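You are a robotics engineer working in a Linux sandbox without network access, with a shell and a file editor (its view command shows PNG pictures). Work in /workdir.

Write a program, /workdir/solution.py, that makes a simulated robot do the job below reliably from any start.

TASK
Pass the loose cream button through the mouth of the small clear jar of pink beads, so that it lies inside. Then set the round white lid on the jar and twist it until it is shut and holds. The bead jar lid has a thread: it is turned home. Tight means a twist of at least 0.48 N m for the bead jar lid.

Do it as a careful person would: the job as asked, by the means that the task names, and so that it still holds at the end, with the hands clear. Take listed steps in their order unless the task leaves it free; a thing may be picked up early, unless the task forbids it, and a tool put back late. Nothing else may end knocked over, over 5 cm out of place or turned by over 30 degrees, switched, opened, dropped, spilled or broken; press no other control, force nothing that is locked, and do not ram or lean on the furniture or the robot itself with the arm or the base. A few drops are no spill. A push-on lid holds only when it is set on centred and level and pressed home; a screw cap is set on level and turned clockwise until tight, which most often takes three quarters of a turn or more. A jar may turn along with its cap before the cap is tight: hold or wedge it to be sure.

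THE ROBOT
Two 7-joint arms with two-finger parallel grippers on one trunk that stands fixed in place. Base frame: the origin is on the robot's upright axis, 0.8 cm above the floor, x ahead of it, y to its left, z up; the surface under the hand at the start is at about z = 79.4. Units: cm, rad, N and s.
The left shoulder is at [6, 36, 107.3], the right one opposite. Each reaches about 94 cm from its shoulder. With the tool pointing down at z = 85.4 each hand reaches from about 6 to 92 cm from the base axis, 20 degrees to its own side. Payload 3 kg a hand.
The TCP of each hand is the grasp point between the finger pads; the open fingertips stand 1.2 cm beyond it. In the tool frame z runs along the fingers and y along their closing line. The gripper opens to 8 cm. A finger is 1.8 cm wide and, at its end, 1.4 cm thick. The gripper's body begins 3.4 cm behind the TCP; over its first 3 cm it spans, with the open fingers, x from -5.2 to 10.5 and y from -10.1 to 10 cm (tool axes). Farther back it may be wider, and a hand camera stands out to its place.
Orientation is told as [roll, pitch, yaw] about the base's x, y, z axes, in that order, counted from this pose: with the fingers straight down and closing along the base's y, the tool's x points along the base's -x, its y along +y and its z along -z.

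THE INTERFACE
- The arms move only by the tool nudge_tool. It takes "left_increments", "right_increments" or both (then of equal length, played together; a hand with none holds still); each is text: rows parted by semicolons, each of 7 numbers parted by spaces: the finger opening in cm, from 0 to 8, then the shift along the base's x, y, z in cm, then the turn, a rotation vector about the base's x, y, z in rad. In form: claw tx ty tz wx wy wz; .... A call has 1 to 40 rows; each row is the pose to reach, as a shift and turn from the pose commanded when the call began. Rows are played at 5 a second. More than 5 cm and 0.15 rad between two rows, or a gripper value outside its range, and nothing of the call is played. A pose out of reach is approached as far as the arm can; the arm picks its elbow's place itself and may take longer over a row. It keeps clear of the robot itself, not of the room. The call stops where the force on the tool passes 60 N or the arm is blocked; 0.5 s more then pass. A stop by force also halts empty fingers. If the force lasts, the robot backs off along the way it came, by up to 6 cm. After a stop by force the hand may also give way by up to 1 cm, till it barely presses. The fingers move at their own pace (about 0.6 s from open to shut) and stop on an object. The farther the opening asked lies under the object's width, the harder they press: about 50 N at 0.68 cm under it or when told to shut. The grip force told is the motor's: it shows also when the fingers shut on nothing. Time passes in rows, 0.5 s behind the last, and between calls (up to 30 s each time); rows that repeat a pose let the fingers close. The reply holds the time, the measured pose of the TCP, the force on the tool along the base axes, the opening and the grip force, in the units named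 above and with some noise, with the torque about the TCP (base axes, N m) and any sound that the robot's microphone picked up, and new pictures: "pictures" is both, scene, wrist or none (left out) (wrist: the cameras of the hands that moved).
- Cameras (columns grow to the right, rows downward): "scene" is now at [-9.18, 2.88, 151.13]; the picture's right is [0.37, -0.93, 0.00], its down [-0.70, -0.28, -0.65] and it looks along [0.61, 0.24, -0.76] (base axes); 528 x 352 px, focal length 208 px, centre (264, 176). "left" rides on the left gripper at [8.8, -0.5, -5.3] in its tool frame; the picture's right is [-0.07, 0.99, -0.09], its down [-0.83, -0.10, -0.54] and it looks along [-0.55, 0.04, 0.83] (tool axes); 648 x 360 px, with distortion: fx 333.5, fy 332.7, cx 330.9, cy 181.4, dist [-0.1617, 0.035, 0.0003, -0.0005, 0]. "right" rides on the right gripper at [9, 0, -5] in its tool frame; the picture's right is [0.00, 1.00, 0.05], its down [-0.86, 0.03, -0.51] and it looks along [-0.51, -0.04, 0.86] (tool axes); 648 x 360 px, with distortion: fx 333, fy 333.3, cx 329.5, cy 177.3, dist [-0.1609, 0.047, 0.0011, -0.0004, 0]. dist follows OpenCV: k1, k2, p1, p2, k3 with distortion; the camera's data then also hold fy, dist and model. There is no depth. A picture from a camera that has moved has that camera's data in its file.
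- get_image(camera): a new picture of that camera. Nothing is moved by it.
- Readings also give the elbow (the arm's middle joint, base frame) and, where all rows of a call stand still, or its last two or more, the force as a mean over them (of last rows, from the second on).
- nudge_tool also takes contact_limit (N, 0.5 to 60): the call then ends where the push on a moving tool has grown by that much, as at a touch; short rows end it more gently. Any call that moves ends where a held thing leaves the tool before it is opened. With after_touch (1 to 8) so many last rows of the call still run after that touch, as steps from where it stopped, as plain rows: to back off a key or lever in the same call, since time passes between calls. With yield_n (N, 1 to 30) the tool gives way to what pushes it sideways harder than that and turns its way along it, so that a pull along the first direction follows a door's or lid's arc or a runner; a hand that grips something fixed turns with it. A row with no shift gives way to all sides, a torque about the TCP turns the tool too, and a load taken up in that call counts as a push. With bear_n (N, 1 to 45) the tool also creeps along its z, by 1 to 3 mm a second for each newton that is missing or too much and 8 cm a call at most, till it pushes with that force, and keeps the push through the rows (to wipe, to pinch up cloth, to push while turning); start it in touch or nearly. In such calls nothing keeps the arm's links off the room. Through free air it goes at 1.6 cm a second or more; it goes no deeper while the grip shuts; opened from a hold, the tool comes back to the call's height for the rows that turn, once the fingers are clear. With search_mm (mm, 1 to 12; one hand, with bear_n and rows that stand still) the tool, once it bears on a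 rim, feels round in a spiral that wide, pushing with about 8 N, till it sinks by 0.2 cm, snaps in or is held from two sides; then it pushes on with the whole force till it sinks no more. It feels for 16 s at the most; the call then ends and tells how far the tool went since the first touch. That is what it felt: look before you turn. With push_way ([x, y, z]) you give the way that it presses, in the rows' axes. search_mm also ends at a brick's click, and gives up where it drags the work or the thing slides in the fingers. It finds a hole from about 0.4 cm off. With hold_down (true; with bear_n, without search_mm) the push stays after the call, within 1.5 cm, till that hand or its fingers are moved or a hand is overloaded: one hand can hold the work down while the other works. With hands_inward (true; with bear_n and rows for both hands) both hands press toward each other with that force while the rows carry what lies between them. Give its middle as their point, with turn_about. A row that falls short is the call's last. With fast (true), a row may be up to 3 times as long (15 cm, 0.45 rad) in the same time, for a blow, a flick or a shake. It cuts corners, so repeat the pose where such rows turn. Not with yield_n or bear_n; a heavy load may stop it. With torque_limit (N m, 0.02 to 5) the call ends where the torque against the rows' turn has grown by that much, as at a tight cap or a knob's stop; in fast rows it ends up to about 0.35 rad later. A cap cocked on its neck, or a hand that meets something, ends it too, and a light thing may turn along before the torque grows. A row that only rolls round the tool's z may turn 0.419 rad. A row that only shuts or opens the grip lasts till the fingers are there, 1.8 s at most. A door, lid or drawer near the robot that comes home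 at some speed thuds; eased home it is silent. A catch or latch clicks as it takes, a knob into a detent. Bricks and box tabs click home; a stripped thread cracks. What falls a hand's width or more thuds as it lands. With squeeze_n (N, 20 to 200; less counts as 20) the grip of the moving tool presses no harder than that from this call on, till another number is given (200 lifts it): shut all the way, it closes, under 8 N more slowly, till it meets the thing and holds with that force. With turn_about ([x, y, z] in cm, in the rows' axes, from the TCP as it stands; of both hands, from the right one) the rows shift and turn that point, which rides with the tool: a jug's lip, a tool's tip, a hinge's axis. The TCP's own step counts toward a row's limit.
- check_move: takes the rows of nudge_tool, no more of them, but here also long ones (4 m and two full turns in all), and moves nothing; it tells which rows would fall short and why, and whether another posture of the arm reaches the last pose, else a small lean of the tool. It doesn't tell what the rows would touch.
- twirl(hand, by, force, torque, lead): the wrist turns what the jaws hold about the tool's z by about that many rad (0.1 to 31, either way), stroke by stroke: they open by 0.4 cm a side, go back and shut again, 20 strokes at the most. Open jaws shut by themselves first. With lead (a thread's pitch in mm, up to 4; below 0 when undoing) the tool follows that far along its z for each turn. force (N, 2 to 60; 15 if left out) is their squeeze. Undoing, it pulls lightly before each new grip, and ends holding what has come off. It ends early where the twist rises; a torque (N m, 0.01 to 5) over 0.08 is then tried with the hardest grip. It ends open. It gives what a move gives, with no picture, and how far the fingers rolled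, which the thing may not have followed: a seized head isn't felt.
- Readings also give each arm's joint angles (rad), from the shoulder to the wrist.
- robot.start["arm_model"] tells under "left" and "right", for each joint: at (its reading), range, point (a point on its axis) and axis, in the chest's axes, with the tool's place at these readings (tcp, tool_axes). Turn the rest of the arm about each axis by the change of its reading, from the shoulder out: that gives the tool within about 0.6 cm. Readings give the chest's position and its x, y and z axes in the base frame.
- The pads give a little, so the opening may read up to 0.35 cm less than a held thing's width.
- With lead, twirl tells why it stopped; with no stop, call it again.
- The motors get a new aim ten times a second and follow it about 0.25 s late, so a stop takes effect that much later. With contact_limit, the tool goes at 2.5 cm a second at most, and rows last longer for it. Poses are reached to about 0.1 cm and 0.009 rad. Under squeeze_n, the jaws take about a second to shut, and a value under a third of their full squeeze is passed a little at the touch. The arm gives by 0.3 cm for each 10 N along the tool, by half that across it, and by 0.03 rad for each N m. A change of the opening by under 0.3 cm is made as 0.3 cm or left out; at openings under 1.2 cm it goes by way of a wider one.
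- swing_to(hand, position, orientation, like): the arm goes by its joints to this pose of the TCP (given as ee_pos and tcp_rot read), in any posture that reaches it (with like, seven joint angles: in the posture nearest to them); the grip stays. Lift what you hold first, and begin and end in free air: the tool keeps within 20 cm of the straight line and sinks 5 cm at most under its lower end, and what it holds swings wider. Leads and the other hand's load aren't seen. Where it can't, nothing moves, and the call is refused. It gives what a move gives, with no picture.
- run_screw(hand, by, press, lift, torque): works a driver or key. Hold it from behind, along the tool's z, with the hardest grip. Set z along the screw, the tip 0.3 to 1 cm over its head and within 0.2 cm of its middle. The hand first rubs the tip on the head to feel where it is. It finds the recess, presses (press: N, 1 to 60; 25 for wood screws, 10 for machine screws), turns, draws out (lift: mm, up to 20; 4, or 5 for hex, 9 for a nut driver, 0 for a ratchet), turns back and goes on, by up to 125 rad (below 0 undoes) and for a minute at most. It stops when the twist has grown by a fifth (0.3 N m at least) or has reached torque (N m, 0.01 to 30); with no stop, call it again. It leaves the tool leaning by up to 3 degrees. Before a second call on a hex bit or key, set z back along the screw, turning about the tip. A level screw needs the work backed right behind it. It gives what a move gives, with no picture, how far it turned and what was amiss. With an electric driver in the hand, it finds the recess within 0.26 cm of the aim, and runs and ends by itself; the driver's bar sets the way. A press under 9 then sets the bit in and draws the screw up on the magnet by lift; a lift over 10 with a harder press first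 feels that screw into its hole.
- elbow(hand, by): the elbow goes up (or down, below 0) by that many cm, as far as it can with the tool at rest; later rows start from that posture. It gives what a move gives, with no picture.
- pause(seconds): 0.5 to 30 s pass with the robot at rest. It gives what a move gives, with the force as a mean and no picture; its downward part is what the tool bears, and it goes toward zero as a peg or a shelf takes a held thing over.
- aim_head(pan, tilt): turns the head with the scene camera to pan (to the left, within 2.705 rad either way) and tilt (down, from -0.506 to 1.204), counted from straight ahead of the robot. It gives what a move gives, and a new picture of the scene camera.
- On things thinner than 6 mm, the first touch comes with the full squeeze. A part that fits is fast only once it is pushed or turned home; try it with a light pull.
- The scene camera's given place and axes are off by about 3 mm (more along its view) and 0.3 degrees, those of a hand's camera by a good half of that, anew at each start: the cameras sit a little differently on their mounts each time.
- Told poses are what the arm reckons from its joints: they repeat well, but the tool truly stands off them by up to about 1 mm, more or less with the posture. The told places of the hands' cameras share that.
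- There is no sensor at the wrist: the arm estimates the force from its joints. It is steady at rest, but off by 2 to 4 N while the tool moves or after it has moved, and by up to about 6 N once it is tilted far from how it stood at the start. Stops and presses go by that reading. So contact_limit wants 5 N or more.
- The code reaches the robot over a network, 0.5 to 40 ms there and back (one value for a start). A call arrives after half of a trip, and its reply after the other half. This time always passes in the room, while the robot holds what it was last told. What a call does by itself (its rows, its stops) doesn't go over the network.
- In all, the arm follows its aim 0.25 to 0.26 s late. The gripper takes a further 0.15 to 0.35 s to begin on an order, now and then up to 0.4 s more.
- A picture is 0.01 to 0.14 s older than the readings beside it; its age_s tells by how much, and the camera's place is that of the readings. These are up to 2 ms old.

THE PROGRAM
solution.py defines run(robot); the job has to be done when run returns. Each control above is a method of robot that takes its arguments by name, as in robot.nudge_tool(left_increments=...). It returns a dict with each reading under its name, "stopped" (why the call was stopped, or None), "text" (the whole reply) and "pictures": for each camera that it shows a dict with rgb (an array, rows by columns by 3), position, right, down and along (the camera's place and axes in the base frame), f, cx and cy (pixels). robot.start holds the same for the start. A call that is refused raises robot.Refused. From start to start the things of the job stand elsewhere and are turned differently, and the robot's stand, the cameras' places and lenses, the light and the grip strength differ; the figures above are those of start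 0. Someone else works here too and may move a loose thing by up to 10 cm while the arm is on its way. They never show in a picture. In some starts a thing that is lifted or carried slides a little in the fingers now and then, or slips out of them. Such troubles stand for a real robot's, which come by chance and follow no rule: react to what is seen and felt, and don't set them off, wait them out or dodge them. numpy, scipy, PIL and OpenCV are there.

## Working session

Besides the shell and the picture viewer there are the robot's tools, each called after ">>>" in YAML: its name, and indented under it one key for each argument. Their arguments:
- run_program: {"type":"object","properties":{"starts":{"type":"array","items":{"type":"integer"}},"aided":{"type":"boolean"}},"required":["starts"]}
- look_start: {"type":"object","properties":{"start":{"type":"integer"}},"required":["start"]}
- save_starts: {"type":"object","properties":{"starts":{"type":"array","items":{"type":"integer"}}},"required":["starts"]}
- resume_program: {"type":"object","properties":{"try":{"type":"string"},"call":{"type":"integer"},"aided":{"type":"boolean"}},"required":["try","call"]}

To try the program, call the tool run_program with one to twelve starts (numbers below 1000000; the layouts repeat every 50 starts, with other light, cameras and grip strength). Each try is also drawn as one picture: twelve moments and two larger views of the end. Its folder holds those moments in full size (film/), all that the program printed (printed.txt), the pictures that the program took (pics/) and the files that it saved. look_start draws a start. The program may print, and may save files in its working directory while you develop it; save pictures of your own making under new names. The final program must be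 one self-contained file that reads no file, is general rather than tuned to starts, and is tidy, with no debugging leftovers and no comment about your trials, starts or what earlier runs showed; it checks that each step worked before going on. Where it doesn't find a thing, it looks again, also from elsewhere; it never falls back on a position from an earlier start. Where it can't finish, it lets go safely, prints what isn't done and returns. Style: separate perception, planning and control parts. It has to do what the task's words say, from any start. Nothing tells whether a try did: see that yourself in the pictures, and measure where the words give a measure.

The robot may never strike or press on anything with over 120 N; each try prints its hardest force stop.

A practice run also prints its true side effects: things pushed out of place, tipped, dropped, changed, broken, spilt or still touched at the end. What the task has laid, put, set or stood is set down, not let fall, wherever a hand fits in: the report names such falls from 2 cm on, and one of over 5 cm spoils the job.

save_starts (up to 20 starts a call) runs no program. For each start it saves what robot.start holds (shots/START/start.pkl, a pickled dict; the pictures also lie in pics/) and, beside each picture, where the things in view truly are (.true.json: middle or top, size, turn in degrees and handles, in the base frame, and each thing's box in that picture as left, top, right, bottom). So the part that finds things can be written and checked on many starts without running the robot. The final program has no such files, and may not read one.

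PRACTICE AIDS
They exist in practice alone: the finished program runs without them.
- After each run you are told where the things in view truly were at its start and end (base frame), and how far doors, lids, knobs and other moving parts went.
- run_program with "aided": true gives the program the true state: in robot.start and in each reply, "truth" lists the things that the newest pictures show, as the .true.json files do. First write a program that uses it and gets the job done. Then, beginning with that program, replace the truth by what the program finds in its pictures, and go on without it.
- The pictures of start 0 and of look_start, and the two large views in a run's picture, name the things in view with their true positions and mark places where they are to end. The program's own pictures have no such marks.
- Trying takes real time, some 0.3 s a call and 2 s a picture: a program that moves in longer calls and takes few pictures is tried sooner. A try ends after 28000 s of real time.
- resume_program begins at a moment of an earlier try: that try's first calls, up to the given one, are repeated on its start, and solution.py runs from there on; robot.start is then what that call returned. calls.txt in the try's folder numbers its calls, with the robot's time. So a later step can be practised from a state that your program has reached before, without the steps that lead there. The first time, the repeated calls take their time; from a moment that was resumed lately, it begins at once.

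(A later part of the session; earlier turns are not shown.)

```bash
cd /workdir && cat src/c_plan.py
```

```text
# =============================================================================
# Planning
# =============================================================================

class Build:
    """The shape and the range of one arm's hand."""

    def __init__(self, hand, start, tcp, tool_axes):
        model, camera = start["arm_model"][hand], start["pictures"][hand]
        self.side = 1 if hand == "left" else -1
        self.shoulder = np.add(start["chest position"], model["point"][0])
        self.easy_posture = [*model["at"][:6], 0.0]
        self.wrist_range = sorted(self.side * np.array(model["range"][6]))
        self.lens = (camera["position"] - tcp) @ tool_axes
        sight = camera["along"] @ tool_axes
        self.camera_tilt = float(np.arctan2(-sight[0], sight[2]))
        housing = self.lens - 1.45 * sight
        sway = Rotation.from_euler("y", -self.camera_tilt)
        self.body = np.vstack([
            self._box((-2.1, -10.2, -10.5), (2.1, 10.2, -3.4)),         # gripper
            self._box((-5.2, -1.5, -8.0), (-2.1, 1.5, -4.5)),           # plug
            self._box((-4.6, -9.5, -14.0), (4.6, 9.5, -10.5)),          # flange
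            self._box((-6.0, -12.0, -28.0), (6.0, 12.0, -14.0), 2.0),   # wrist
            housing + sway.apply(self._box((-1.6,) * 3, (1.6,) * 3)),   # camera
            np.linspace((3.0, 0.0, -8.3), housing + (0, 0, 1), 8)])     # its bracket

    @staticmethod
    def _box(low, high, step=1.1):
        sides = [np.linspace(a, b, int(np.ceil((b - a) / step)) + 1) for a, b in zip(low, high)]
        return np.array(list(product(*sides)))

    def shape(self, opening):
        """Points that fill the hand, in the tool frame."""
        finger = np.vstack([self._box((-PAD_HALF_WIDTH, 0, -1.5), (PAD_HALF_WIDTH, 1.5, FINGERTIP)),
                            self._box((-1.1, 0, -3.4), (1.1, 2.6, -1.5))]) + (0, opening / 2, 0)
        return np.vstack([self.body, finger, finger * (1, -1, 1)])

    @staticmethod
    def plug_drop(lean):
        """How far the gripper's plug hangs below the TCP when the hand lies nearly flat."""
        return 5.2 * np.sin(lean) - 4.5 * np.cos(lean)

    def lean_range(self, height):
        """The least and the greatest lean at which the hand clears a table so far below its TCP."""
        leans = [lean for lean in np.arange(-0.9, 1.3, 0.01)
                 if Pose(height * UP, 0.0, lean).to_base(self.body)[:, 2].min() > 0.25]
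        return leans[0], leans[-1]

    def bearing(self, xy):
        """The yaw at which the wrist is at ease over a place."""
        return float(np.arctan2(xy[1] - self.shoulder[1], xy[0] - self.shoulder[0]))

    def yaws(self, xy):
        """The yaws that the wrist allows over a place, fingers down."""
        return self.bearing(xy) + np.arange(self.wrist_range[0] + 0.5, self.wrist_range[1] - 0.5, 0.15)

    def strain(self, places):
        """How ill it suits the arm to work over these places: too far out, or too close in."""
        reach = np.linalg.norm(np.atleast_2d(places) - self.shoulder[:2], axis=1)
        return 0.02 * reach.max() + 0.5 * max(reach.max() - 72.0, 0.0) + 0.5 * max(33.0 - reach.min(), 0.0)

    def looking_from(self, eye, yaw, tilt):
        """The pose whose camera is at `eye` and looks `tilt` ahead of straight down."""
        return Pose.placing(self.lens, eye, yaw, self.camera_tilt - tilt)


def clearance(points, things):
    """The least distance between the points and the things."""
    least = np.inf
    for thing in things:
        aside = np.linalg.norm(points[:, :2] - thing.xy, axis=1) - thing.radius
        above = points[:, 2] - thing.top
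        outside = np.hypot(np.maximum(aside, 0), np.maximum(above, 0))
        least = min(least, (outside + np.minimum(np.maximum(aside, above), 0)).min())
    return float(least)


def rise_to_clear(shape, poses, scene):
    """By how much the poses must rise for the hand to pass over everything."""
    points = np.vstack([pose.to_base(shape) for pose in poses])
    floor = np.full(len(points), scene.table + CROSSING_HEIGHT)
    for thing in scene.obstacles():
        over = np.linalg.norm(points[:, :2] - thing.xy, axis=1) < thing.radius + 3.0
        floor[over] = np.maximum(floor[over], thing.top + 2.0)
    return max(0.0, float((floor - points[:, 2]).max()))


def route(shape, start, goal, scene):
    """Corners of a way to `goal`: straight up, across over everything, straight down."""
    ends = [pose.shifted(UP * rise_to_clear(shape, [pose], scene)) for pose in (start, goal)]
    rise = rise_to_clear(shape, ends[0].steps_to(ends[1], 2.0, 0.15), scene)
    return [pose.shifted(UP * rise) for pose in ends] + [goal]


def rest_pose(build):
    return Pose(np.array([36.0, 48.0 * build.side, 118.0]), 0.0)


def drawn_back(build, pose, scene):
    """A pose high over the table and not far out, from which the arm can swing freely."""
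    too_far = max(level_distance(pose.position, build.shoulder) - 60.0, 0.0)
    nearer = pose.shifted(-too_far * heading(build.bearing(pose.position)))
    return nearer.at_height(max(pose.position[2], scene.table + 24.0))


def survey_poses(builds, shift):
    """Poses of both hands from which their cameras cover the work area."""
    stations = ((30, 0.35, 42, -42), (30, 0.35, 15, -15), (48, 0.2, 2, -48), (48, 0.2, 30, -24))
    return [[build.looking_from(np.array([x, left if build.side > 0 else right, 122.0]) + shift, 0.0, tilt)
             for build in builds] for x, tilt, left, right in stations]


def top_grasps(build, thing, scene, leans=GRASP_LEANS):
    """Poses for taking a flat thing from above, the best first, as (merit, pose)."""
    shape, obstacles = build.shape(thing.opening), scene.beside(thing)
    tips = thing.top - min(thing.height, LID_GRIP_DEPTH)
    grasps = []
    for yaw, lean in product(build.yaws(thing.xy), leans):
        # Leaning fingers reach down with the corners of their pads only.
        contact = np.array([-0.5 - 0.4 * lean if lean else 0.0, 0.0, FINGERTIP])
        pose = Pose.placing(contact, at(thing.xy, tips), yaw, lean)
        pose = pose.shifted((tips - pose.fingertip_height) * UP)
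        room = clearance(pose.to_base(shape), obstacles)
        if room > 0.15:
            grasps.append((min(room, 2.0) - 3.0 * lean - 0.2 * abs(yaw - build.bearing(thing.xy)), pose))
    return sorted(grasps, key=lambda grasp: -grasp[0])


def merit_as_carrier(build, thing, scene):
    """How well an arm can take a thing and bring it to the jar."""
    grasps = top_grasps(build, thing, scene)
    return (grasps[0][0] if grasps else -3.0) - build.strain(np.linspace(thing.xy, scene.jar.xy, 12))


def turnover_strokes(build, lid):
    """Two quarter turns that stand a lid on its edge and lay it down on its other face.

    Each is a list of poses from the grip to the release, for a lid at the origin and a yaw of 0.
    """
    along, across = 1.0, 0.35   # from the lid's middle to the TCP, by the lid's axis
    flat, on_edge, aloft = lid.height / 2 + along, lid.radius, lid.radius + 1.5
    flat_least, flat_most = build.lean_range(flat)
    edge_least, edge_most = build.lean_range(on_edge)[0], build.lean_range(on_edge + across)[1]
    ends = [(Pose(at((-across, 0.0), flat), 0.0, flat_least),
             Pose(at((along, 0.0), on_edge + across), 0.0, min(flat_least + np.pi / 2, edge_most))),
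            (Pose(at((-along, 0.0), on_edge), 0.0, edge_least),
             Pose(flat * UP, 0.0, min(edge_least + np.pi / 2, flat_most)))]
    return [[first, first.at_height(aloft), last.at_height(aloft), last] for first, last in ends]


def transposed(poses, origin, yaw):
    """Poses that are laid out for the origin and a yaw of 0, brought to another place and yaw."""
    turn = Rotation.from_euler("z", yaw)
    return [Pose(origin + turn.apply(pose.position), yaw, pose.lean) for pose in poses]


def bare_spots(scene):
    return [scene.middle + (0.0, aside) for aside in np.arange(4.0 - BARE_STRIP[1], BARE_STRIP[1], 4.0)]


def turnovers(build, scene, spots):
    """Ways of turning the lid over at these spots, the best first, as (spot, strokes)."""
    shape, pattern = build.shape(WIDE_OPEN), turnover_strokes(build, scene.lid)
    options = []
    for spot, swing in product(spots, np.arange(-0.6, 0.61, 0.3)):
        strokes = [transposed(poses, at(spot, scene.table), build.side * (np.pi / 2 + swing)) for poses in pattern]
        room = clearance(np.vstack([pose.to_base(shape) for pose in chain(*strokes)]), [scene.jar, *scene.glasses])
        off_middle = np.abs(spot - scene.middle)
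        if room > 1.0 and all(off_middle < BARE_STRIP):
            merit = min(room, 4.0) / 2 - abs(swing) - 0.02 * off_middle[1] - build.strain(spot)
            options.append((merit, spot, strokes))
    return [option[1:] for option in sorted(options, key=lambda option: -option[0])]


def yaws_over_jar(build, scene):
    """The yaws, in rising order, at which a hand on top of the jar is clear of the glasses."""
    shape, jar = build.shape(WIDE_OPEN), scene.jar
    return [yaw for yaw in build.yaws(jar.xy)
            if clearance(Pose(at(jar.xy, jar.top), yaw).to_base(shape), scene.glasses) > 1.0]


def free_yaw(build, near, scene):
    return min(yaws_over_jar(build, scene) or [near], key=lambda yaw: abs(yaw - near))


def turning_arc(build, scene):
    """First and last yaw of the longest clockwise turn that a hand can make on top of the jar."""
    bearing = build.bearing(scene.jar.xy)
    yaws = np.array([yaw for yaw in yaws_over_jar(build, scene) if abs(yaw - bearing) < 1.6])
    arc = max(np.split(yaws, np.nonzero(np.diff(yaws) > 0.2)[0] + 1), key=len)
    return (arc[-1], arc[0]) if len(arc) else (bearing, bearing)


@dataclass
class SideGrasp:
    """A grasp on the jar or on its lid by a hand that comes in from the side."""
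    yaw: float
    lean: float
    short: float    # how far the TCP stays short of the jar's axis
    z: float

    def poses(self, axis, turned=0.0):
        """Where the approach begins and where it ends."""
        outward = np.sign(self.lean) * heading(self.yaw + turned)
        grasp = Pose(at(axis, self.z) + self.short * outward, self.yaw + turned, self.lean)
        return [grasp.shifted(4.5 * outward + 2.0 * UP), grasp]


def tightening_grasps(holder, twister, scene):
    """Grasps on the jar and on its lid from opposite sides, as (merit, hold, twist)."""
    axis, lid = scene.jar.xy, scene.lid
    twist_z = lid.top - lid.height / 2 + 0.85   # the pads' lowest corners are on the lid
    # The holding hand lies as flat as it can between the table and the other hand's fingers.
    for hold_lean in (1.22, 1.17, 1.12):
        hold_z = scene.table + 0.65 + holder.plug_drop(hold_lean)
        most_skew = np.clip((twist_z - hold_z - 2.5) / 1.6, 0.0, 0.5) - TWIST_STROKE / 2
        if most_skew > 0.05:
            break
    options = []
    for swing, skew in product(np.arange(-0.9, 0.91, 0.15), (-most_skew, 0.0, most_skew)):
        yaw = holder.side * (np.pi / 2 + swing)
        hold = SideGrasp(yaw, hold_lean, 0.45, hold_z)
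        twist = SideGrasp(yaw + holder.side * skew, -0.87, 0.33, twist_z)
        twist_poses = twist.poses(axis, TWIST_STROKE / 2) + twist.poses(axis, -TWIST_STROKE / 2)
        points = np.vstack([pose.to_base(holder.shape(WIDE_OPEN)) for pose in hold.poses(axis)]
                           + [pose.to_base(twister.shape(WIDE_OPEN)) for pose in twist_poses])
        room = clearance(points, scene.glasses)
        # A wrist is at ease when its hand lies across the arm, not along it.
        across = (holder.side * (hold.yaw - holder.bearing(axis)),
                  holder.side * (twist.yaw - twister.bearing(axis)))
        strain = 0.5 * (across[0] - 2.0) ** 2 + 2.0 * min(across[1] - 1.2, 0.0) ** 2
        if room > 0.8:
            options.append((min(room, 4.0) / 2 - strain - abs(skew) - 0.3 * abs(swing), hold, twist))
    return options
```

```bash
cd /workdir && sed -n 1,345p src/d_ctrl.py
```

```text
# =============================================================================
# Control
# =============================================================================

class Setback(Exception):
    """A step has not worked."""


class Link:
    """The robot, with its newest readings."""

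    def __init__(self, robot):
        self.robot, self.readings = robot, dict(robot.start)

    def call(self, control, **arguments):
        try:
            reply = getattr(self.robot, control)(**arguments)
        except self.robot.Refused as refusal:
            raise Setback(f"{control} was refused: {refusal}") from refusal
        self.readings.update(reply)
        dev_reply(control, arguments, reply)  # DEV
        return reply


class Arm:
    """One arm with its gripper and its camera."""

    def __init__(self, link, hand):
        self.link, self.hand = link, hand
        self.yaw = 0.0                      # as last commanded, not wrapped
        self.opening = WIDE_OPEN            # as last commanded
        self.camera_error = np.zeros(2)     # along and across the hand's heading, once measured
        self.dead_ends = 0                  # places that it could not reach in the present step
        self.build = Build(hand, link.readings, self.pose.position, self.axes)

    def read(self, name):
        return np.array(self.link.readings[f"{self.hand}_{name}"], float)

    @property
    def axes(self):
        return Rotation.from_euler("xyz", self.read("tcp_rot")).as_matrix() @ FINGERS_DOWN

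    @property
    def pose(self):
        _, lean, yaw = self.read("tcp_rot")
        return Pose(self.read("ee_pos"), np.unwrap([self.yaw, yaw])[1], lean)

    @property
    def gap(self):
        return float(self.read("finger_gap"))

    @property
    def holding(self):
        return self.opening == 0 and self.gap > 0.15

    def twist_about(self, axis):
        """The torque on the hand about an upright axis."""
        lever = self.pose.position - at(axis, 0.0)
        return float(self.read("ft_torque")[2] + np.cross(lever / 100, self.read("contact_force"))[2])

    def look(self):
        self.link.call("pause", seconds=0.5)
        picture = self.link.call("get_image", camera=self.hand)["pictures"][self.hand]
        return View(picture, self.pose.position, self.axes, self.gap)

    def _rows(self, poses):
        rows = [[self.opening, *(pose.position - self.pose.position),
                 *Rotation.from_matrix(pose.axes @ self.axes.T).as_rotvec()] for pose in poses]
        return {f"{self.hand}_increments": "; ".join(" ".join(f"{v:.4f}" for v in row) for row in rows)}

    def _steps(self, corners, stride, turn):
        legs = zip([self.pose, *corners], corners)
        return [step for start, end in legs for step in start.steps_to(end, stride, turn)]

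    def can_follow(self, corners):
        reply = self.link.call("check_move", **self._rows(self._steps(corners, 15.0, 0.6)))
        return "every row is in reach" in reply["text"]

    def play(self, poses, **options):
        """Run through closely spaced poses; tell why that stopped, if it did."""
        for first in range(0, len(poses), 20):
            reply = self.link.call("nudge_tool", **self._rows(poses[first:first + 20]), **options)
            self.yaw = self.pose.yaw
            if reply["stopped"]:
                return reply["stopped"]
            if "out of reach" in reply["text"]:
                raise self.dead_end("falls short of its goal")
        return None

    def move(self, *corners, **options):
        """Go straight from corner to corner; nothing may be in the way."""
        pace = (2.0, 0.1) if self.holding else (4.0, 0.13)
        stopped = self.play(self._steps(corners, *pace), **options)
        if stopped:
            raise Setback(stopped)

    def dead_end(self, why):
        self.dead_ends += 1
        return Setback(f"the {self.hand} hand {why}")

    def swing_to(self, goal):
        """Go by the joints, into an easy posture."""
        stopped = self.link.call("swing_to", hand=self.hand, position=goal.position.tolist(),
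                                 orientation=[0.0, goal.lean, goal.yaw], like=self.build.easy_posture)["stopped"]
        self.yaw = goal.yaw
        if stopped:
            raise Setback(stopped)

    def move_gently(self, goal):
        self.move(goal, contact_limit=10)

    def settle_on(self, goal):
        """Take out what is left of the error after a move."""
        for _ in range(3):
            if level_distance(self.pose.position, goal.position) > 0.03:
                self.move(goal)

    def lower(self, onto, force=6.0):
        """Sink slowly toward a pose below; tell whether something was touched."""
        stopped = self.play(self._steps([onto], 0.15, 0.1), contact_limit=force)
        if stopped and "as much as was asked" not in stopped:
            raise Setback(stopped)
        return bool(stopped)

    def rise(self, by):
        self.move(self.pose.shifted(by * UP))

    def end_press(self):
        """Take back the arm's aim, which a press leaves up to a centimetre below the hand."""
        self.play([self.pose.shifted(UP)])

    def turn_about(self, axis, angle):
        """Turn on by a small angle about an upright axis, and stand till the forces are steady."""
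        row = f"{self.opening:.2f} 0 0 0 0 0 {angle:.4f}"
        pivot = [*map(float, axis - self.pose.position[:2]), 0.0]
        reply = self.link.call("nudge_tool", **{f"{self.hand}_increments": "; ".join([row] * 4)}, turn_about=pivot)
        if reply["stopped"]:
            raise Setback(reply["stopped"])

    def stand(self, **options):
        row = f"{self.opening:.2f} 0 0 0 0 0 0"
        self.link.call("nudge_tool", **{f"{self.hand}_increments": "; ".join([row] * 3)}, **options)

    def set_fingers(self, opening, **options):
        self.opening = min(opening, WIDE_OPEN)
        self.stand(**options)

    def ease_open(self):
        """Take off the squeeze first, then open by small steps."""
        gap = self.gap
        for more in (0.05, 0.4, 0.8):
            self.set_fingers(gap + more)

    def grip(self, thing, force):
        self.set_fingers(0.0, squeeze_n=force)
        self.check_grip(thing)

    def check_grip(self, thing):
        if abs(self.gap + PAD_GIVE - 2 * thing.radius) > 0.3 + 0.1 * thing.radius:
            raise Setback(f"the {thing.kind} is not between the fingers (they are {self.gap:.2f} cm apart)")


class Job:
    """The steps of the task."""

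    def __init__(self, robot):
        self.link = Link(robot)
        self.arms = [Arm(self.link, hand) for hand in ("left", "right")]
        self.scene = Scene()
        self.surveys = 0
        self.setbacks = 0           # in the present step
        self.button_taken = False
        self.seat_height = None     # of the lid, before it is turned
        self.turned = 0.0
        self.way_back = {}          # for each arm that is at a thing: how to put it down or let go of it

    def run(self):
        steps = [("putting the button into the jar", self.put_button_in),
                 ("setting the lid on the jar", self.seat_lid),
                 ("turning the lid home", self.turn_lid_home),
                 ("tightening the lid", self.tighten_lid)]
        while steps and self.attempt(*steps[0]):
            steps.pop(0)
        self.attempt("taking the hands away", self.rest_arms)
        print("Not done: " + ", ".join(name for name, _ in steps) if steps else "The job is done.")

    def attempt(self, name, step):
        for arm in self.arms:
            arm.dead_ends = 0
        self.setbacks = 0
        while self.setbacks < ATTEMPTS:
            try:
                self.let_go()
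                step()
                print("   ok:", name, self.link.readings["clock"])  # DEV
                return True
            except Exception as setback:  # Whatever has gone wrong, the hands are to let go first.
                if not isinstance(setback, Setback): import traceback; print("BUG", traceback.format_exc())  # DEV
                print(f"Setback in {name}: {setback}")
                self.setbacks += 1
        return False

    def in_turn(self, options):
        """The options in their order of merit; after repeated setbacks others come first."""
        skip = (0, 0, 5, 10)[self.setbacks % 4] % max(len(options), 1)
        return options[skip:] + options[:skip]

    # ---- Getting about ------------------------------------------------------

    def route(self, arm, goal, start=None):
        return route(arm.build.shape(WIDE_OPEN), start or arm.pose, goal, self.scene)

    def travel(self, arm, goal):
        """Cross over the things, then come down among them with care."""
        *crossing, _ = self.route(arm, goal)
        arm.move(*crossing)
        if crossing[-1].position[2] > goal.position[2]:
            arm.move_gently(goal)

    def rest_arms(self, but=None):
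        for arm in self.arms:
            rest = rest_pose(arm.build)
            if arm is but or np.linalg.norm(arm.pose.position - rest.position) < 1.0:
                continue
            if self.scene.table is None:
                arm.rise(max(rest.position[2] - 6.0 - arm.pose.position[2], 0.0))
            else:
                self.travel(arm, drawn_back(arm.build, arm.pose, self.scene))
            try:
                arm.swing_to(rest)
            except Setback:
                arm.move(rest)

    def let_go(self):
        """Put down what is carried and draw the hands back from the things."""
        for arm in reversed(list(self.way_back)):
            self.way_back[arm]()
            del self.way_back[arm]

    # ---- Finding things -----------------------------------------------------

    def survey(self, *needed):
        """Look over the whole table, unless the places of these things are known."""
        scene = self.scene
        if all(getattr(scene, kind) for kind in needed):
            return
        self.rest_arms()
        shift = SURVEY_SHIFTS[self.surveys % len(SURVEY_SHIFTS)]
        self.surveys += 1
        views = []
        for poses in survey_poses([arm.build for arm in self.arms], shift):
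            # The hand that goes outward moves first.
            for arm, pose in sorted(zip(self.arms, poses), key=lambda pair: -abs(pair[1].position[1])):
                arm.opening = WIDE_OPEN
                arm.move(pose)
                views.append(arm.look())
        if scene.table is None:
            scene.table = table_height(views)
        scene.glasses = find_glasses(views, scene.table)
        for kind in needed:
            if getattr(scene, kind) is None:
                away_from = scene.obstacles() if kind == "button" else ()
                thing = find_anywhere(views, scene.models(kind), away_from, scene.misses(kind))
                if thing is None:
                    raise Setback(f"the {kind} is nowhere to be seen")
                setattr(scene, kind, thing)
        scene.glasses = [glass for glass in scene.glasses if level_distance(glass.xy, scene.jar.xy) > glass.radius]
        if scene.middle is None:
            scene.middle = np.mean([getattr(scene, kind).xy for kind in needed], 0)
        print("   survey", round(scene.table, 2), [(t.kind, t.xy) for t in scene.obstacles()])  # DEV

    def way_to_look(self, arm, thing, yaw, height=LOOK_HEIGHTS[0]):
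        """Corners of a way that ends with the camera right over a thing."""
        pose = arm.build.looking_from(at(thing.xy, self.scene.table + height), yaw, 0.15)
        *crossing, _ = self.route(arm, pose)
        return [*crossing, pose.shifted(UP * rise_to_clear(arm.build.shape(WIDE_OPEN), [pose], self.scene))]

    def sight(self, arm, thing, yaw):
        """Bring the camera right over a thing, which may have been moved; tell where it shows."""
        heights, recentred = list(LOOK_HEIGHTS), 0
        while heights and recentred < 4:
            arm.move(*self.way_to_look(arm, thing, yaw, heights.pop(0)))
            view = arm.look()
            xy = find_near(view, thing, 2.0)
            if xy is None:
                xy = find_near(view, thing, 13.0)
            if xy is None:
                continue
            if level_distance(xy, thing.xy) > 0.8:
                thing.xy, heights, recentred = xy, list(LOOK_HEIGHTS), recentred + 1
            elif outline := fit_outline(view, replace(thing, xy=xy)):
                xy, thing.radius = outline
                return xy
        self.scene.lose(thing)
        raise Setback(f"the {thing.kind} is no longer where it was")

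    def locate(self, arm, thing):
        """Measure a thing's place; the first time from opposite sides, for the camera's own error."""
        bearing = arm.build.bearing(thing.xy)
        sides = sorted((bearing - np.pi / 2, bearing + np.pi / 2), key=lambda yaw: abs(yaw - arm.pose.yaw))
        yaws = [yaw for yaw in self.in_turn(sides) if arm.can_follow(self.way_to_look(arm, thing, yaw))]
        if not yaws:
            raise arm.dead_end(f"cannot look down on the {thing.kind}")
        frame = np.array([heading(yaws[0])[:2], heading(yaws[0] + np.pi / 2)[:2]])
        seen = self.sight(arm, thing, yaws[0])
        if len(yaws) == 2 and not arm.camera_error.any():
            error = frame @ (seen - self.sight(arm, thing, yaws[1])) / 2
            if np.linalg.norm(error) > 0.7:
                raise Setback(f"the {thing.kind} has moved between two looks")
            arm.camera_error = error
        thing.xy = seen - arm.camera_error @ frame
        dev_check("locate", thing, arm.camera_error)  # DEV

    # ---- Taking things ------------------------------------------------------

    def carrier_for(self, thing):
        """The arm that is to bring a thing to the jar; the other one makes room."""
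        arm = max(self.arms, key=lambda arm: (-arm.dead_ends, merit_as_carrier(arm.build, thing, self.scene)))
        self.rest_arms(but=arm)
        return arm

    def reach_for(self, arm, thing, leans=GRASP_LEANS):
        """Bring the open fingers just over a thing; give the pose for gripping it."""
        jar = self.scene.jar
        arm.set_fingers(thing.opening)
        for _, grasp in self.in_turn(top_grasps(arm.build, thing, self.scene, leans)[:20]):
            on_jar = Pose(at(jar.xy, jar.top), free_yaw(arm.build, grasp.yaw, self.scene))
            if arm.can_follow(self.route(arm, grasp) + self.route(arm, on_jar, start=grasp)):
                break
        else:
            raise arm.dead_end(f"has no way to bring the {thing.kind} to the jar")
        print("   grasp", arm.hand, round(_, 2), round(grasp.yaw, 2), grasp.lean)  # DEV
        hover = grasp.shifted(1.8 * UP)
        self.travel(arm, hover)
        arm.settle_on(hover)
        return grasp

    @staticmethod
    def check_in_place(arm, thing, tolerance):
        if not shows_in_place(arm.look(), thing, tolerance):
            raise Setback(f"the {thing.kind} does not show where the hand expects it")

    def pick_up(self, arm, thing, force):
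```

```bash
cd /workdir && sed -n 345,700p src/d_ctrl.py
```

```text
    def pick_up(self, arm, thing, force):
        """Grip a thing where the fingers are; give the middle of its underside in the tool frame."""
        self.way_back[arm] = partial(self.set_down, arm, thing, arm.pose)
        arm.grip(thing, force)
        thing.resize((arm.gap + PAD_GIVE) / 2)
        return (at(thing.xy, thing.foot) - arm.pose.position) @ arm.axes * (1, 0, 1)

    def set_down(self, arm, thing, place):
        """Bring the hand to `place` and let go of the thing there, unless it has slipped out."""
        arm.set_fingers(0.0)
        if arm.holding:
            if level_distance(arm.pose.position, place.position) > 0.5:
                arm.move(*self.route(arm, place)[:-1])
            arm.lower(place.shifted(-0.6 * UP), force=7.0)
        thing.xy, thing.foot = arm.pose.position[:2], self.scene.table
        arm.ease_open()

    def release_jar(self, arm):
        """Let go of the jar or of its lid; if it clings to a pad, set it back and rub it off."""
        arm.ease_open()
        for rub in (-0.4 * UP, 0.8 * heading(arm.pose.yaw), -0.4 * UP):
            if not self.jar_clings(arm):
                return
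            print("   !! clings")  # DEV
            arm.set_fingers(0.0, squeeze_n=20)
            arm.ease_open()
            place = arm.pose
            arm.move(place.shifted(rub))
            arm.move(place)

    def jar_clings(self, arm):
        """Open the fingers further; tell whether the jar goes along with one of them."""
        before, gap = arm.look(), arm.gap
        arm.set_fingers(gap + 1.2)
        return has_shifted(before, arm.look(), self.scene.lid, arm.axes[:, 1] * (arm.gap - gap) / 2)

    def release_lid(self, arm):
        if arm.holding:
            self.release_jar(arm)
        arm.end_press()

    # ---- The button ---------------------------------------------------------

    def put_button_in(self):
        scene = self.scene
        if self.button_taken and self.sees_button_inside():
            return
        self.survey("jar", "lid", "button")
        button, jar = scene.button, scene.jar
        arm = self.carrier_for(button)
        self.locate(arm, jar)
        self.locate(arm, button)
        grasp = self.reach_for(arm, button)
        # Until the table has been touched its height is rough, and so is a place that is seen at a slant.
        self.check_in_place(arm, button, 0.8 if self.button_taken else 2.0)
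        if not arm.lower(grasp.shifted(-2.5 * UP)):
            raise Setback("the fingers do not meet the table")
        if not self.button_taken:
            scene.shift_level(arm.pose.fingertip_height - scene.table)
        arm.rise(0.08)
        held = self.pick_up(arm, button, 20)
        self.button_taken = True

        self.locate(arm, jar)
        arm.check_grip(button)
        yaw = free_yaw(arm.build, arm.pose.yaw, scene)
        on_rim = Pose.placing((held[0], 0.0, FINGERTIP), at(jar.xy, jar.top), yaw)
        self.travel(arm, on_rim.shifted(1.5 * UP))
        arm.settle_on(on_rim.shifted(1.5 * UP))
        self.check_in_place(arm, jar, 1.5)
        if not arm.lower(on_rim.shifted(-1.3 * UP), force=5.0):
            raise Setback("the fingers do not meet the jar's rim")
        arm.rise(0.3)
        del self.way_back[arm]
        arm.set_fingers(arm.gap + 0.6)
        button.xy = jar.xy
        dev_check("rim", jar, scene.table)  # DEV
        if not self.sees_button_inside():
            raise Setback("the button does not show in the jar")

    def sees_button_inside(self):
        self.survey("jar")
        scene, arm = self.scene, self.arm_at(self.scene.jar)
        self.locate(arm, scene.jar)
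        inside = shows_button_inside(arm.look(), scene.jar, scene.button or scene.models("button")[0])
        if inside:
            scene.button = None
        return inside

    def arm_at(self, thing):
        """The arm that is at work near a thing, unless the other one reaches it much better."""
        def effort(arm):
            return arm.dead_ends, arm.build.strain(thing.xy) + (level_distance(arm.pose.position, thing.xy) > 12.0)

        arm = min(self.arms, key=effort)
        self.rest_arms(but=arm)
        return arm

    # ---- The lid ------------------------------------------------------------

    def seat_lid(self):
        scene = self.scene
        self.survey("jar", "lid")
        lid, jar = scene.lid, scene.jar
        arm = self.carrier_for(lid)
        ready = self.lid_lies_ready(arm)
        if not ready and not self.plan_turnover(arm, [lid.xy]):
            held = self.take_lid(arm, self.reach_for(arm, lid))
            if scene.jar_is_covered and self.lid_has_caught(arm):
                self.leave_lid_on_jar(arm, held, least_depth=0.0)
                return
            self.lay_lid_aside(arm, held)
            ready = self.lid_lies_ready(arm)
        if not ready:
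            self.turn_lid_over(arm)
        dev_flip(self, arm)  # DEV
        jar.resize(lid.radius)
        self.locate(arm, jar)
        grasp = self.reach_for(arm, lid, leans=[0.0])
        self.check_in_place(arm, lid, 0.8)
        held = self.take_lid(arm, grasp)
        jar.xy = jar.xy + dev_offset()  # DEV
        self.lower_onto_neck(arm, held)
        self.leave_lid_on_jar(arm, held, least_depth=SEATED_DEPTH)

    def lid_lies_ready(self, arm):
        """Measure the lid's place; tell whether it lies on the table, top up, with room for the hand."""
        scene = self.scene
        self.locate(arm, scene.lid)
        return (not scene.jar_is_covered and not shows_hollow(arm.look(), scene.lid)
                and bool(top_grasps(arm.build, scene.lid, scene, leans=[0.0])))

    def take_lid(self, arm, grasp):
        if arm.lower(grasp) and arm.pose.position[2] > grasp.position[2] + 0.35:
            raise Setback("the fingers have come down on the lid")
        held = self.pick_up(arm, self.scene.lid, 40)
        self.scene.jar.resize(self.scene.lid.radius)
        return held

    def plan_turnover(self, arm, spots):
        """The best of these spots for turning the lid over, and the strokes there; None if none will do."""
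        for spot, strokes in turnovers(arm.build, self.scene, spots)[:25]:
            first, *others = chain(*strokes)
            if arm.can_follow(self.route(arm, first) + others):
                return spot, strokes
        return None

    def lay_lid_aside(self, arm, held):
        """Take the lid to a spot with room for any work on it."""
        plan = self.plan_turnover(arm, bare_spots(self.scene))
        if not plan:
            raise arm.dead_end("finds no free spot for the lid")
        spot = at(plan[0], self.scene.table)
        print("   !! aside", spot)  # DEV
        place = Pose.placing(held, spot, arm.build.bearing(spot), arm.pose.lean)
        self.way_back[arm] = partial(self.set_down, arm, self.scene.lid, place)
        self.let_go()

    def turn_lid_over(self, arm):
        """Right a lid that has fallen on its back."""
        lid = self.scene.lid
        plan = self.plan_turnover(arm, [lid.xy])
        if not plan:
            raise arm.dead_end("has no room to turn the lid over")
        _, strokes = plan
        print("   !! turn over", lid.xy, round(strokes[0][0].yaw, 2), [round(s[k].lean, 2) for s in strokes for k in (0, 3)])  # DEV
        self.travel(arm, strokes[0][1])
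        for grasp, *aloft, release in strokes:
            arm.set_fingers(lid.opening)
            arm.move_gently(grasp)
            self.way_back[arm] = arm.ease_open
            arm.grip(lid, 25)
            self.way_back[arm] = partial(self.set_down, arm, lid, release)
            arm.move(*aloft)
            self.let_go()
        if not self.lid_lies_ready(arm):
            raise Setback("the lid still lies on its back")

    def lower_onto_neck(self, arm, held):
        """Set the lid on the jar's rim at one spot after another, till it sinks over the neck."""
        jar, lid = self.scene.jar, self.scene.lid
        on_rim = Pose.placing(held, at(jar.xy, jar.top), free_yaw(arm.build, arm.pose.yaw, self.scene))
        self.travel(arm, on_rim.shifted(1.2 * UP))
        for offset in (np.zeros(3), *SEATING_PLAY * spokes(6)):
            arm.check_grip(lid)
            self.check_in_place(arm, jar, 1.5)
            arm.settle_on(on_rim.shifted(offset).at_height(arm.pose.position[2]))
            if not arm.lower(on_rim.shifted(offset - 2 * NECK_DEPTH * lid.radius * UP)):
                raise Setback("the lid does not meet the jar")
            print("   touch", offset[:2], np.round(arm.pose.position - on_rim.position, 2), arm.read("contact_force"))  # DEV
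            if on_rim.position[2] - arm.pose.position[2] > SEATED_DEPTH * lid.radius or self.lid_has_caught(arm):
                return
        raise Setback("the lid does not go over the jar's neck")

    def lid_has_caught(self, arm):
        """Lift the lid a little; if the jar comes along, set it down again."""
        before, start = arm.look(), arm.pose
        arm.rise(0.8)
        caught = has_shifted(before, arm.look(), self.scene.jar, arm.pose.position - start.position)
        if caught:
            arm.lower(start.shifted(-0.3 * UP))
        return caught

    def leave_lid_on_jar(self, arm, held, least_depth):
        """Let go of the lid, and feel whether it lies round the neck."""
        scene, jar, lid = self.scene, self.scene.jar, self.scene.lid
        lid.xy, lid.foot = arm.pose.to_base(held)[:2], jar.top - NECK_DEPTH * lid.radius
        self.seat_height, self.turned = lid.foot, 0.0
        self.way_back[arm] = partial(self.release_lid, arm)
        self.let_go()
        self.feel_lid_top(arm)
        if jar.top - lid.foot < least_depth * lid.radius:
            raise Setback("the lid lies on the rim, not round the neck")
        jar.xy, scene.lid_seated = lid.xy, True
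        self.seat_height = max(self.seat_height, lid.foot)

    def feel_lid_top(self, arm):
        """Measure the lid's height by a light press of the fingertips on its middle."""
        scene, lid = self.scene, self.scene.lid
        above = Pose(at(lid.xy, lid.top + FINGERTIP + 1.2), arm.pose.yaw)
        arm.move(arm.pose.at_height(above.position[2]), above)
        arm.set_fingers(0.5)
        if not arm.lower(above.at_height(scene.jar.top - 0.4 + FINGERTIP)):
            scene.lose(lid)
            scene.lid_seated = False
            raise Setback("the lid is not on the jar")
        lid.foot = arm.pose.fingertip_height - lid.height
        print("   lid below rim", round(scene.jar.top - lid.foot, 2), round((scene.jar.top - lid.foot) / lid.radius, 3))  # DEV
        arm.rise(1.0)

    def locate_closed_jar(self):
        """Find the jar anew, by its lid; give the arm that has looked."""
        self.survey("lid")
        arm = self.arm_at(self.scene.lid)
        self.locate(arm, self.scene.lid)
        self.scene.jar.xy = self.scene.lid.xy
        return arm

    def turn_lid_home(self):
        """Turn the lid down its thread from above, bearing on it so that the jar stands still."""
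        if not self.scene.lid_seated:
            self.seat_lid()
        arm, lid = self.locate_closed_jar(), self.scene.lid
        first, last = turning_arc(arm.build, self.scene)
        if first - last < 0.3:
            raise arm.dead_end("has no room to turn the lid")
        while self.turned < TURN_HOME - 0.01:
            stroke = min(first - last, TURN_HOME / 2, TURN_HOME - self.turned)
            arm.set_fingers(lid.opening)
            self.travel(arm, Pose(at(lid.xy, lid.top - LID_GRIP_DEPTH + FINGERTIP), first))
            self.way_back[arm] = partial(self.release_lid, arm)
            arm.grip(lid, 40)
            before = arm.pose
            self.turned += stroke
            arm.move(replace(before, yaw=before.yaw - stroke), bear_n=15)
            lid.foot += arm.pose.position[2] - before.position[2]
            print("   stroke", np.round(arm.pose.position - before.position, 2), arm.read("contact_force"))  # DEV
            self.let_go()
        self.feel_lid_top(arm)
        if lid.foot > self.seat_height - 0.12:
            self.scene.lid_seated = False
            raise Setback("the thread has not drawn the lid down")

    def tighten_lid(self):
        """Hold the jar with one hand and twist the lid tight with the other."""
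        self.locate_closed_jar()
        self.rest_arms()
        jar, lid = self.scene.jar, self.scene.lid
        holder, hold, twister, twist = self.plan_tightening()
        self.come_beside(holder, hold.poses(jar.xy)[0])
        self.check_in_place(holder, lid, 1.0)
        self.close_in(holder, *hold.poses(jar.xy), release=partial(self.release_jar, holder))
        holder.grip(jar, 200)
        beside, wound_up = twist.poses(jar.xy, TWIST_STROKE / 2)
        self.come_beside(twister, beside)
        self.close_in(twister, beside, wound_up, release=twister.ease_open)
        twists = [self.twist_stroke(holder, twister)]
        # The jar may slip round in the holding fingers for a while before it holds.
        while len(twists) < 16 and twists[-1] < TWIST_AIM and np.sum(np.array(twists) > TWIST_ENOUGH) < 2:
            twister.ease_open()
            twister.set_fingers(lid.opening)
            twister.move_gently(wound_up)
            twists.append(self.twist_stroke(holder, twister))
        if max(twists) < TWIST_ENOUGH:
            raise Setback("the lid does not get tight")
        self.let_go()
        self.check_in_place(holder, lid, 1.5)
        print(f"The lid is tightened with {max(twists):.2f} N m.")

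    def plan_tightening(self):
        options = [(merit, holder, hold, twister, twist)
                   for holder, twister in (self.arms, self.arms[::-1])
                   for merit, hold, twist in tightening_grasps(holder.build, twister.build, self.scene)]
        axis = self.scene.jar.xy
        for _, holder, hold, twister, twist in self.in_turn(sorted(options, key=lambda option: -option[0])):
            ways = ((holder, hold.poses(axis)),
                    (twister, twist.poses(axis, TWIST_STROKE / 2) + twist.poses(axis, -TWIST_STROKE / 2)[1:]))
            if all(arm.can_follow(self.route(arm, poses[0]) + poses[1:]) for arm, poses in ways):
                print("   plan", round(_, 2), holder.hand, np.round([*vars(hold).values(), *vars(twist).values()], 2))  # DEV
                return holder, hold, twister, twist
        raise Setback("the hands cannot both get at the jar")

    def come_beside(self, arm, beside):
        arm.set_fingers(WIDE_OPEN)
        self.travel(arm, beside)

    def close_in(self, arm, beside, grasp, release):
        def back_off():
            if arm.holding:
                release()
            arm.set_fingers(WIDE_OPEN)
            arm.move(beside)

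        self.way_back[arm] = back_off
        arm.move_gently(grasp)
        arm.settle_on(grasp)

    def twist_stroke(self, holder, twister):
        """Turn the lid on in small steps; give the greatest twist that both hands have felt."""
        axis = self.scene.jar.xy
        idle = [arm.twist_about(axis) for arm in (holder, twister)]
        twister.grip(self.scene.lid, 200)
        turned, twist, most = 0.0, 0.0, 0.0
        while turned < TWIST_STROKE and twist < TWIST_AIM:
            step = 0.03 if twist < 0.3 else 0.012
            twister.turn_about(axis, -step)
            turned += step
            felt = [idle[0] - holder.twist_about(axis), twister.twist_about(axis) - idle[1]]
            print("%.2f/%.2f" % tuple(felt), end=" ")  # DEV
            twist = min(felt)
            most = max(most, twist)
        print(holder.gap, twister.gap, holder.read("grasp_force"), holder.read("contact_force"))  # DEV
        return most


def run(robot):
    Job(robot).run()
```

```bash
cd /workdir && cat src/z_dev.py; cat dev/mkexp.py; cat dev/rec.py; cat dev/t13.py; cat dev/ed.py; ls dev; ls runs | tail -15
```

```text
DEV_TRUTH = {}
DEV_NAMES = {'lid': 'bead jar lid', 'button': 'button', 'jar': 'bead jar'}
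DEV_REC = []
DEV_N = [0]
np.set_printoptions(precision=2, suppress=True, linewidth=200, legacy='1.25')


import builtins
def print(*a, **k):
    if 'file' in k:
        return builtins.print(*a, **k)
    with open('dev.txt', 'a') as f:
        builtins.print(*a, **k, file=f)
    if isinstance(a[0], str) and (a[0][0].isalpha() or a[0].startswith('   !!')):
        builtins.print(*a, **k)


def dev_reply(control, arguments, reply):
    t = reply.get('truth')
    if t:
        t = t if isinstance(t, list) else t['things']
        for x in t:
            if 'centre' in x and x['name'] in DEV_NAMES.values():
                DEV_TRUTH[x['name']] = x
    extra = [x for x in reply['text'].split('\n') if any(w in x for w in ('sound', 'heard', 'thud', 'crack', 'click', 'left the', 'slid'))]
    if extra:
        print('   !!', reply.get('clock'), extra)
    hand = arguments.get('hand') or arguments.get('camera') or ('left' if 'left_increments' in arguments else 'right')
    rows = arguments.get(hand + '_increments', '').split(';')
    DEV_N[0] += 1
    if control not in ('pause', 'get_image'):
        with open('log.txt', 'a') as f:
            print(DEV_N[0], reply.get('clock'), control[:5], hand[0], len(rows), np.array(rows[-1].split(), float), {k: v for k, v in arguments.items() if k in ('contact_limit', 'bear_n', 'squeeze_n', 'search_mm')} or '', '->',
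                  *[np.array(reply.get(f'{hand}_{k}')) for k in ('ee_pos', 'tcp_rot', 'contact_force', 'finger_gap', 'joint angles')], (reply['stopped'] or '')[:130],
                  [DEV_TRUTH[n]['centre'] for n in DEV_NAMES.values() if n in DEV_TRUTH],
                  [x[:300] for x in reply['text'].split('\n') if not x.startswith(('left_', 'right_', 'clock', 'chest', 'head', 'left joints', 'right joints', 'stopped', 'truth', 'every row'))] or '', file=f)
    if control == 'check_move' and 'every row is in reach' not in reply['text']:
        print('   check:', reply['text'][:160].replace('\n', ' '))


def dev_check(tag, thing, extra=None):
    t = DEV_TRUTH.get(DEV_NAMES[thing.kind])
    if t:
        print('  ', tag, thing.kind, 'err', thing.xy - t['centre'][:2], 'dia', round(2 * thing.radius, 2), t['size'], 'z', round(thing.foot, 2), round(thing.top, 2), t['foot_top_z'], extra)
    else:
        print('  ', tag, thing.kind, thing.xy, 'dia', round(2 * thing.radius, 2), 'z', round(thing.foot, 2), round(thing.top, 2), extra)


DEV_MODES = {}
DEV_COUNT = {}


def dev_event(name):
    """The fault to inject at this event, if any."""
    DEV_COUNT[name] = DEV_COUNT.get(name, 0) + 1
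    if 'bead jar' not in DEV_TRUTH:
        return None
    c = DEV_TRUTH['bead jar']['centre']
    for xy, mode in DEV_MODES.items():
        if (xy is None or level_distance(xy, c) < 0.9) and (name, DEV_COUNT[name]) in mode:
            print('   !! inject', name, DEV_COUNT[name])
            return mode[name, DEV_COUNT[name]]


def dev_offset():
    return np.array(dev_event('offset') or (0.0, 0.0))


def dev_flip(job, arm):
    """Turn the lid on its back, to try the recovery."""
    if dev_event('flip'):
        job.lay_lid_aside(arm, job.take_lid(arm, job.reach_for(arm, job.scene.lid)))
        job.lid_lies_ready(arm)
        job.turn_lid_over(arm)


def dev_faults():
    locate, play = Job.locate, Arm.play
    def new_locate(self, arm, thing):
        locate(self, arm, thing)
        shift = dev_event('locate ' + thing.kind)
        if shift:
            thing.xy = thing.xy + shift
    def new_play(self, poses, **options):
        r = play(self, poses, **options)
        if self.holding and dev_event('carry lid' if self.gap > 4 else 'carry button'):
            self.link.call('nudge_tool', **{self.hand + '_increments': '; '.join([f'{self.gap + 0.5} 0 0 0 0 0 0'] * 3)})
            self.link.call('nudge_tool', **{self.hand + '_increments': '; '.join(['0 0 0 0 0 0 0'] * 3)})
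            return 'injected: the held thing left the tool'
        return r
    Job.locate, Arm.play = new_locate, new_play


def dev_wrap():
    import pickle, copy
    g = globals()
    init = View.__init__
    def new_init(self, picture, tcp, tool_axes, gap):
        init(self, picture, tcp, tool_axes, gap)
        self.raw = (picture, tcp, tool_axes, gap)
    View.__init__ = new_init
    depth = [0]
    def wrap(name):
        f = g[name]
        def w(view, *a, **k):
            args = copy.deepcopy(a)
            depth[0] += 1
            try:
                r = f(view, *a, **k)
            finally:
                depth[0] -= 1
            if not depth[0]:
                DEV_REC.append(dict(f=name, raw=[v.raw for v in view] if isinstance(view, list) else view.raw, args=args, result=copy.deepcopy(r), truth=dict(DEV_TRUTH)))
            return r
        g[name] = w
    for name in list(g):
        if name.startswith(('find_near', 'find_anywhere', 'fit_outline', 'shows_')):
            wrap(name)
    run0 = g['run']
    def run(robot):
        try:
            run0(robot)
        finally:
            for r in DEV_REC:
                r['args'] = [vars(a) if isinstance(a, Thing) else (vars(a[0]) if i == 0 else ()) if isinstance(a, list) else a for i, a in enumerate(r['args'])]
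                r['result'] = r['result'].xy if isinstance(r['result'], Thing) else r['result']
            pickle.dump(DEV_REC, open('rec.pkl', 'wb'))
    g['run'] = run


dev_wrap()
dev_faults()
# usage: python dev/mkexp.py body.py  -> solution.py = dev build + resume harness with experiment(job, robot)
import pickle, numpy as np, subprocess, sys
subprocess.run(['/workdir/build.sh','dev'])
d=pickle.load(open('/workdir/shots/1/start.pkl','rb'))
m={h:{k:np.array(v).tolist() for k,v in d['arm_model'][h].items()} for h in ('left','right')}
open('/workdir/solution.py','a').write('\n\n'+open(sys.argv[1]).read()+'''

def run(robot):
    robot.start['pictures'] = {h: robot.get_image(camera=h)['pictures'][h] for h in ('left', 'right')}
    robot.start.setdefault('arm_model', %r)
    robot.start.setdefault('chest position', [0, 0, 107.3])
    job = Job(robot)
    for arm in job.arms:
        arm.yaw, arm.opening = float(arm.read('tcp_rot')[2]), arm.gap
    experiment(job)
'''%m)
import glob,pickle,sys,time
exec(open('src/a_head.py').read()); exec('\n'.join(l for l in open('src/b_perc.py').read().split('\n') if not l.endswith('# DEV')))
sys.path.insert(0,'dev'); from mont import mont
np.set_printoptions(precision=2,suppress=True,linewidth=200,legacy='1.25')
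NM={'lid':'bead jar lid','button':'button','jar':'bead jar'}
def recs(pat):
    for f in sorted(glob.glob(f'runs/{pat}/rec.pkl')):
        n=f.split('/')[1]
        if n<'011': continue
        for i,r in enumerate(pickle.load(open(f,'rb'))):
            r['args']=[Thing(**a) if isinstance(a,dict) else a for a in r['args']]
            r['name']=n.replace('_start','s')+':%d'%i; r['thing']=r['args'][0]
            yield r
def view(r): return [View(*x) for x in r['raw']] if isinstance(r['raw'],list) else View(*r['raw'])
def show(l): return (255*np.clip((np.exp(l)-8)/255,0,1)**0.6)[...,::-1].astype(np.uint8)
def label(im,t):
    im=np.ascontiguousarray(im); cv2.putText(im,t,(3,12),0,0.4,(0,255,0),1); return im
import json
def picview(run,name,gap=4.0):
    """View from a saved picture of any run (tool pose from the camera's mount at the start)."""
    def load(n):
        p=json.load(open(f'runs/{run}/pics/{n}.json')); p['rgb']=cv2.imread(f'runs/{run}/pics/{n}.png')[...,::-1]; return p
    p,p0=load(name),load('000_'+name.split('_')[1])
    A=lambda q:np.array([q[k] for k in('right','down','along')]).T
    axes=A(p)@A(p0).T@FINGERS_DOWN
    tcp=np.array(p['position'])-axes@np.array([8.9,0,-5.2])
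    return View(p,tcp,axes,gap)
def picnames(run): return sorted(f.split('/')[-1][:-4] for f in glob.glob(f'runs/{run}/pics/*.png') if '/000_' not in f)
exec(open('dev/rec.py').read())
run='039_start209'; b=Thing.of_kind('button',(54.9,34.3),69.85,1.0)
for k in picnames(run)[14:45]:
    v=picview(run,k,8 if int(k[:3])>135 else .8); px,ok=v.project(np.array([54.9,34.3,70.9]))
    if ok and 30<px[0]<618 and 30<px[1]<330 and int(k[:3])>88:
        print(k,v.eye,[(xy,round(a%np.pi,2)) for xy,a in find_bars(v,Grid.around(b.xy,15,0.1),b)])
g=Grid(*WORK_AREA,0.1)
for d in sorted(glob.glob('runs/03[89]_*')):
    run=d[5:]; n=picnames(run)[:8]; vs=[picview(run,k,8) for k in n]; t=table_height(vs)-0.27
    t0=time.time(); out=[]
    for kind in('button','lid'):
        m=Thing.of_kind(kind,(0,0),t); xs=[xy for v in vs for xy,_ in find_bars(v,g,m)]
        out.append((len(xs),{tuple(np.round(xy).astype(int)):sum(level_distance(xy,o)<0.8 for o in xs) for xy in xs if sum(level_distance(xy,o)<0.8 for o in xs)>1}))
    print(run,out,round(time.time()-t0,1))
def edit(p,*pairs):
    p='/workdir/src/'+p+'.py'; s=open(p).read()
    for pr in pairs:
        if len(pr)==2:
            assert s.count(pr[0])==1,(s.count(pr[0]),pr[0]); s=s.replace(*pr)
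        else:
            a=s.index(pr[0]); b=s.index(pr[1],a+1) if pr[1] else len(s); s=s[:a]+pr[2]+s[b:]
    open(p,'w').write(s)
a.png
base.py
cams.py
e1.py
ed.py
geo.py
held.py
hh.py
hh2.py
inhand.py
ld.py
lg.sh
lg2.py
lst.py
mkexp.py
mont.py
rec.py
short.py
show.py
slips.py
surv.py
t1.py
t10.py
t11.py
t12.py
t13.py
t2.py
t3.py
t4.py
t5.py
t6.py
t7.py
t8.py
t9.py
tr.py
038_start206
038_start207
038_start209
038_start213
038_start217
039_start209
039_start213
039_start218
039_start219
039_start220
039_start222
039_start225
039_start227
039_start230
039_start233
```

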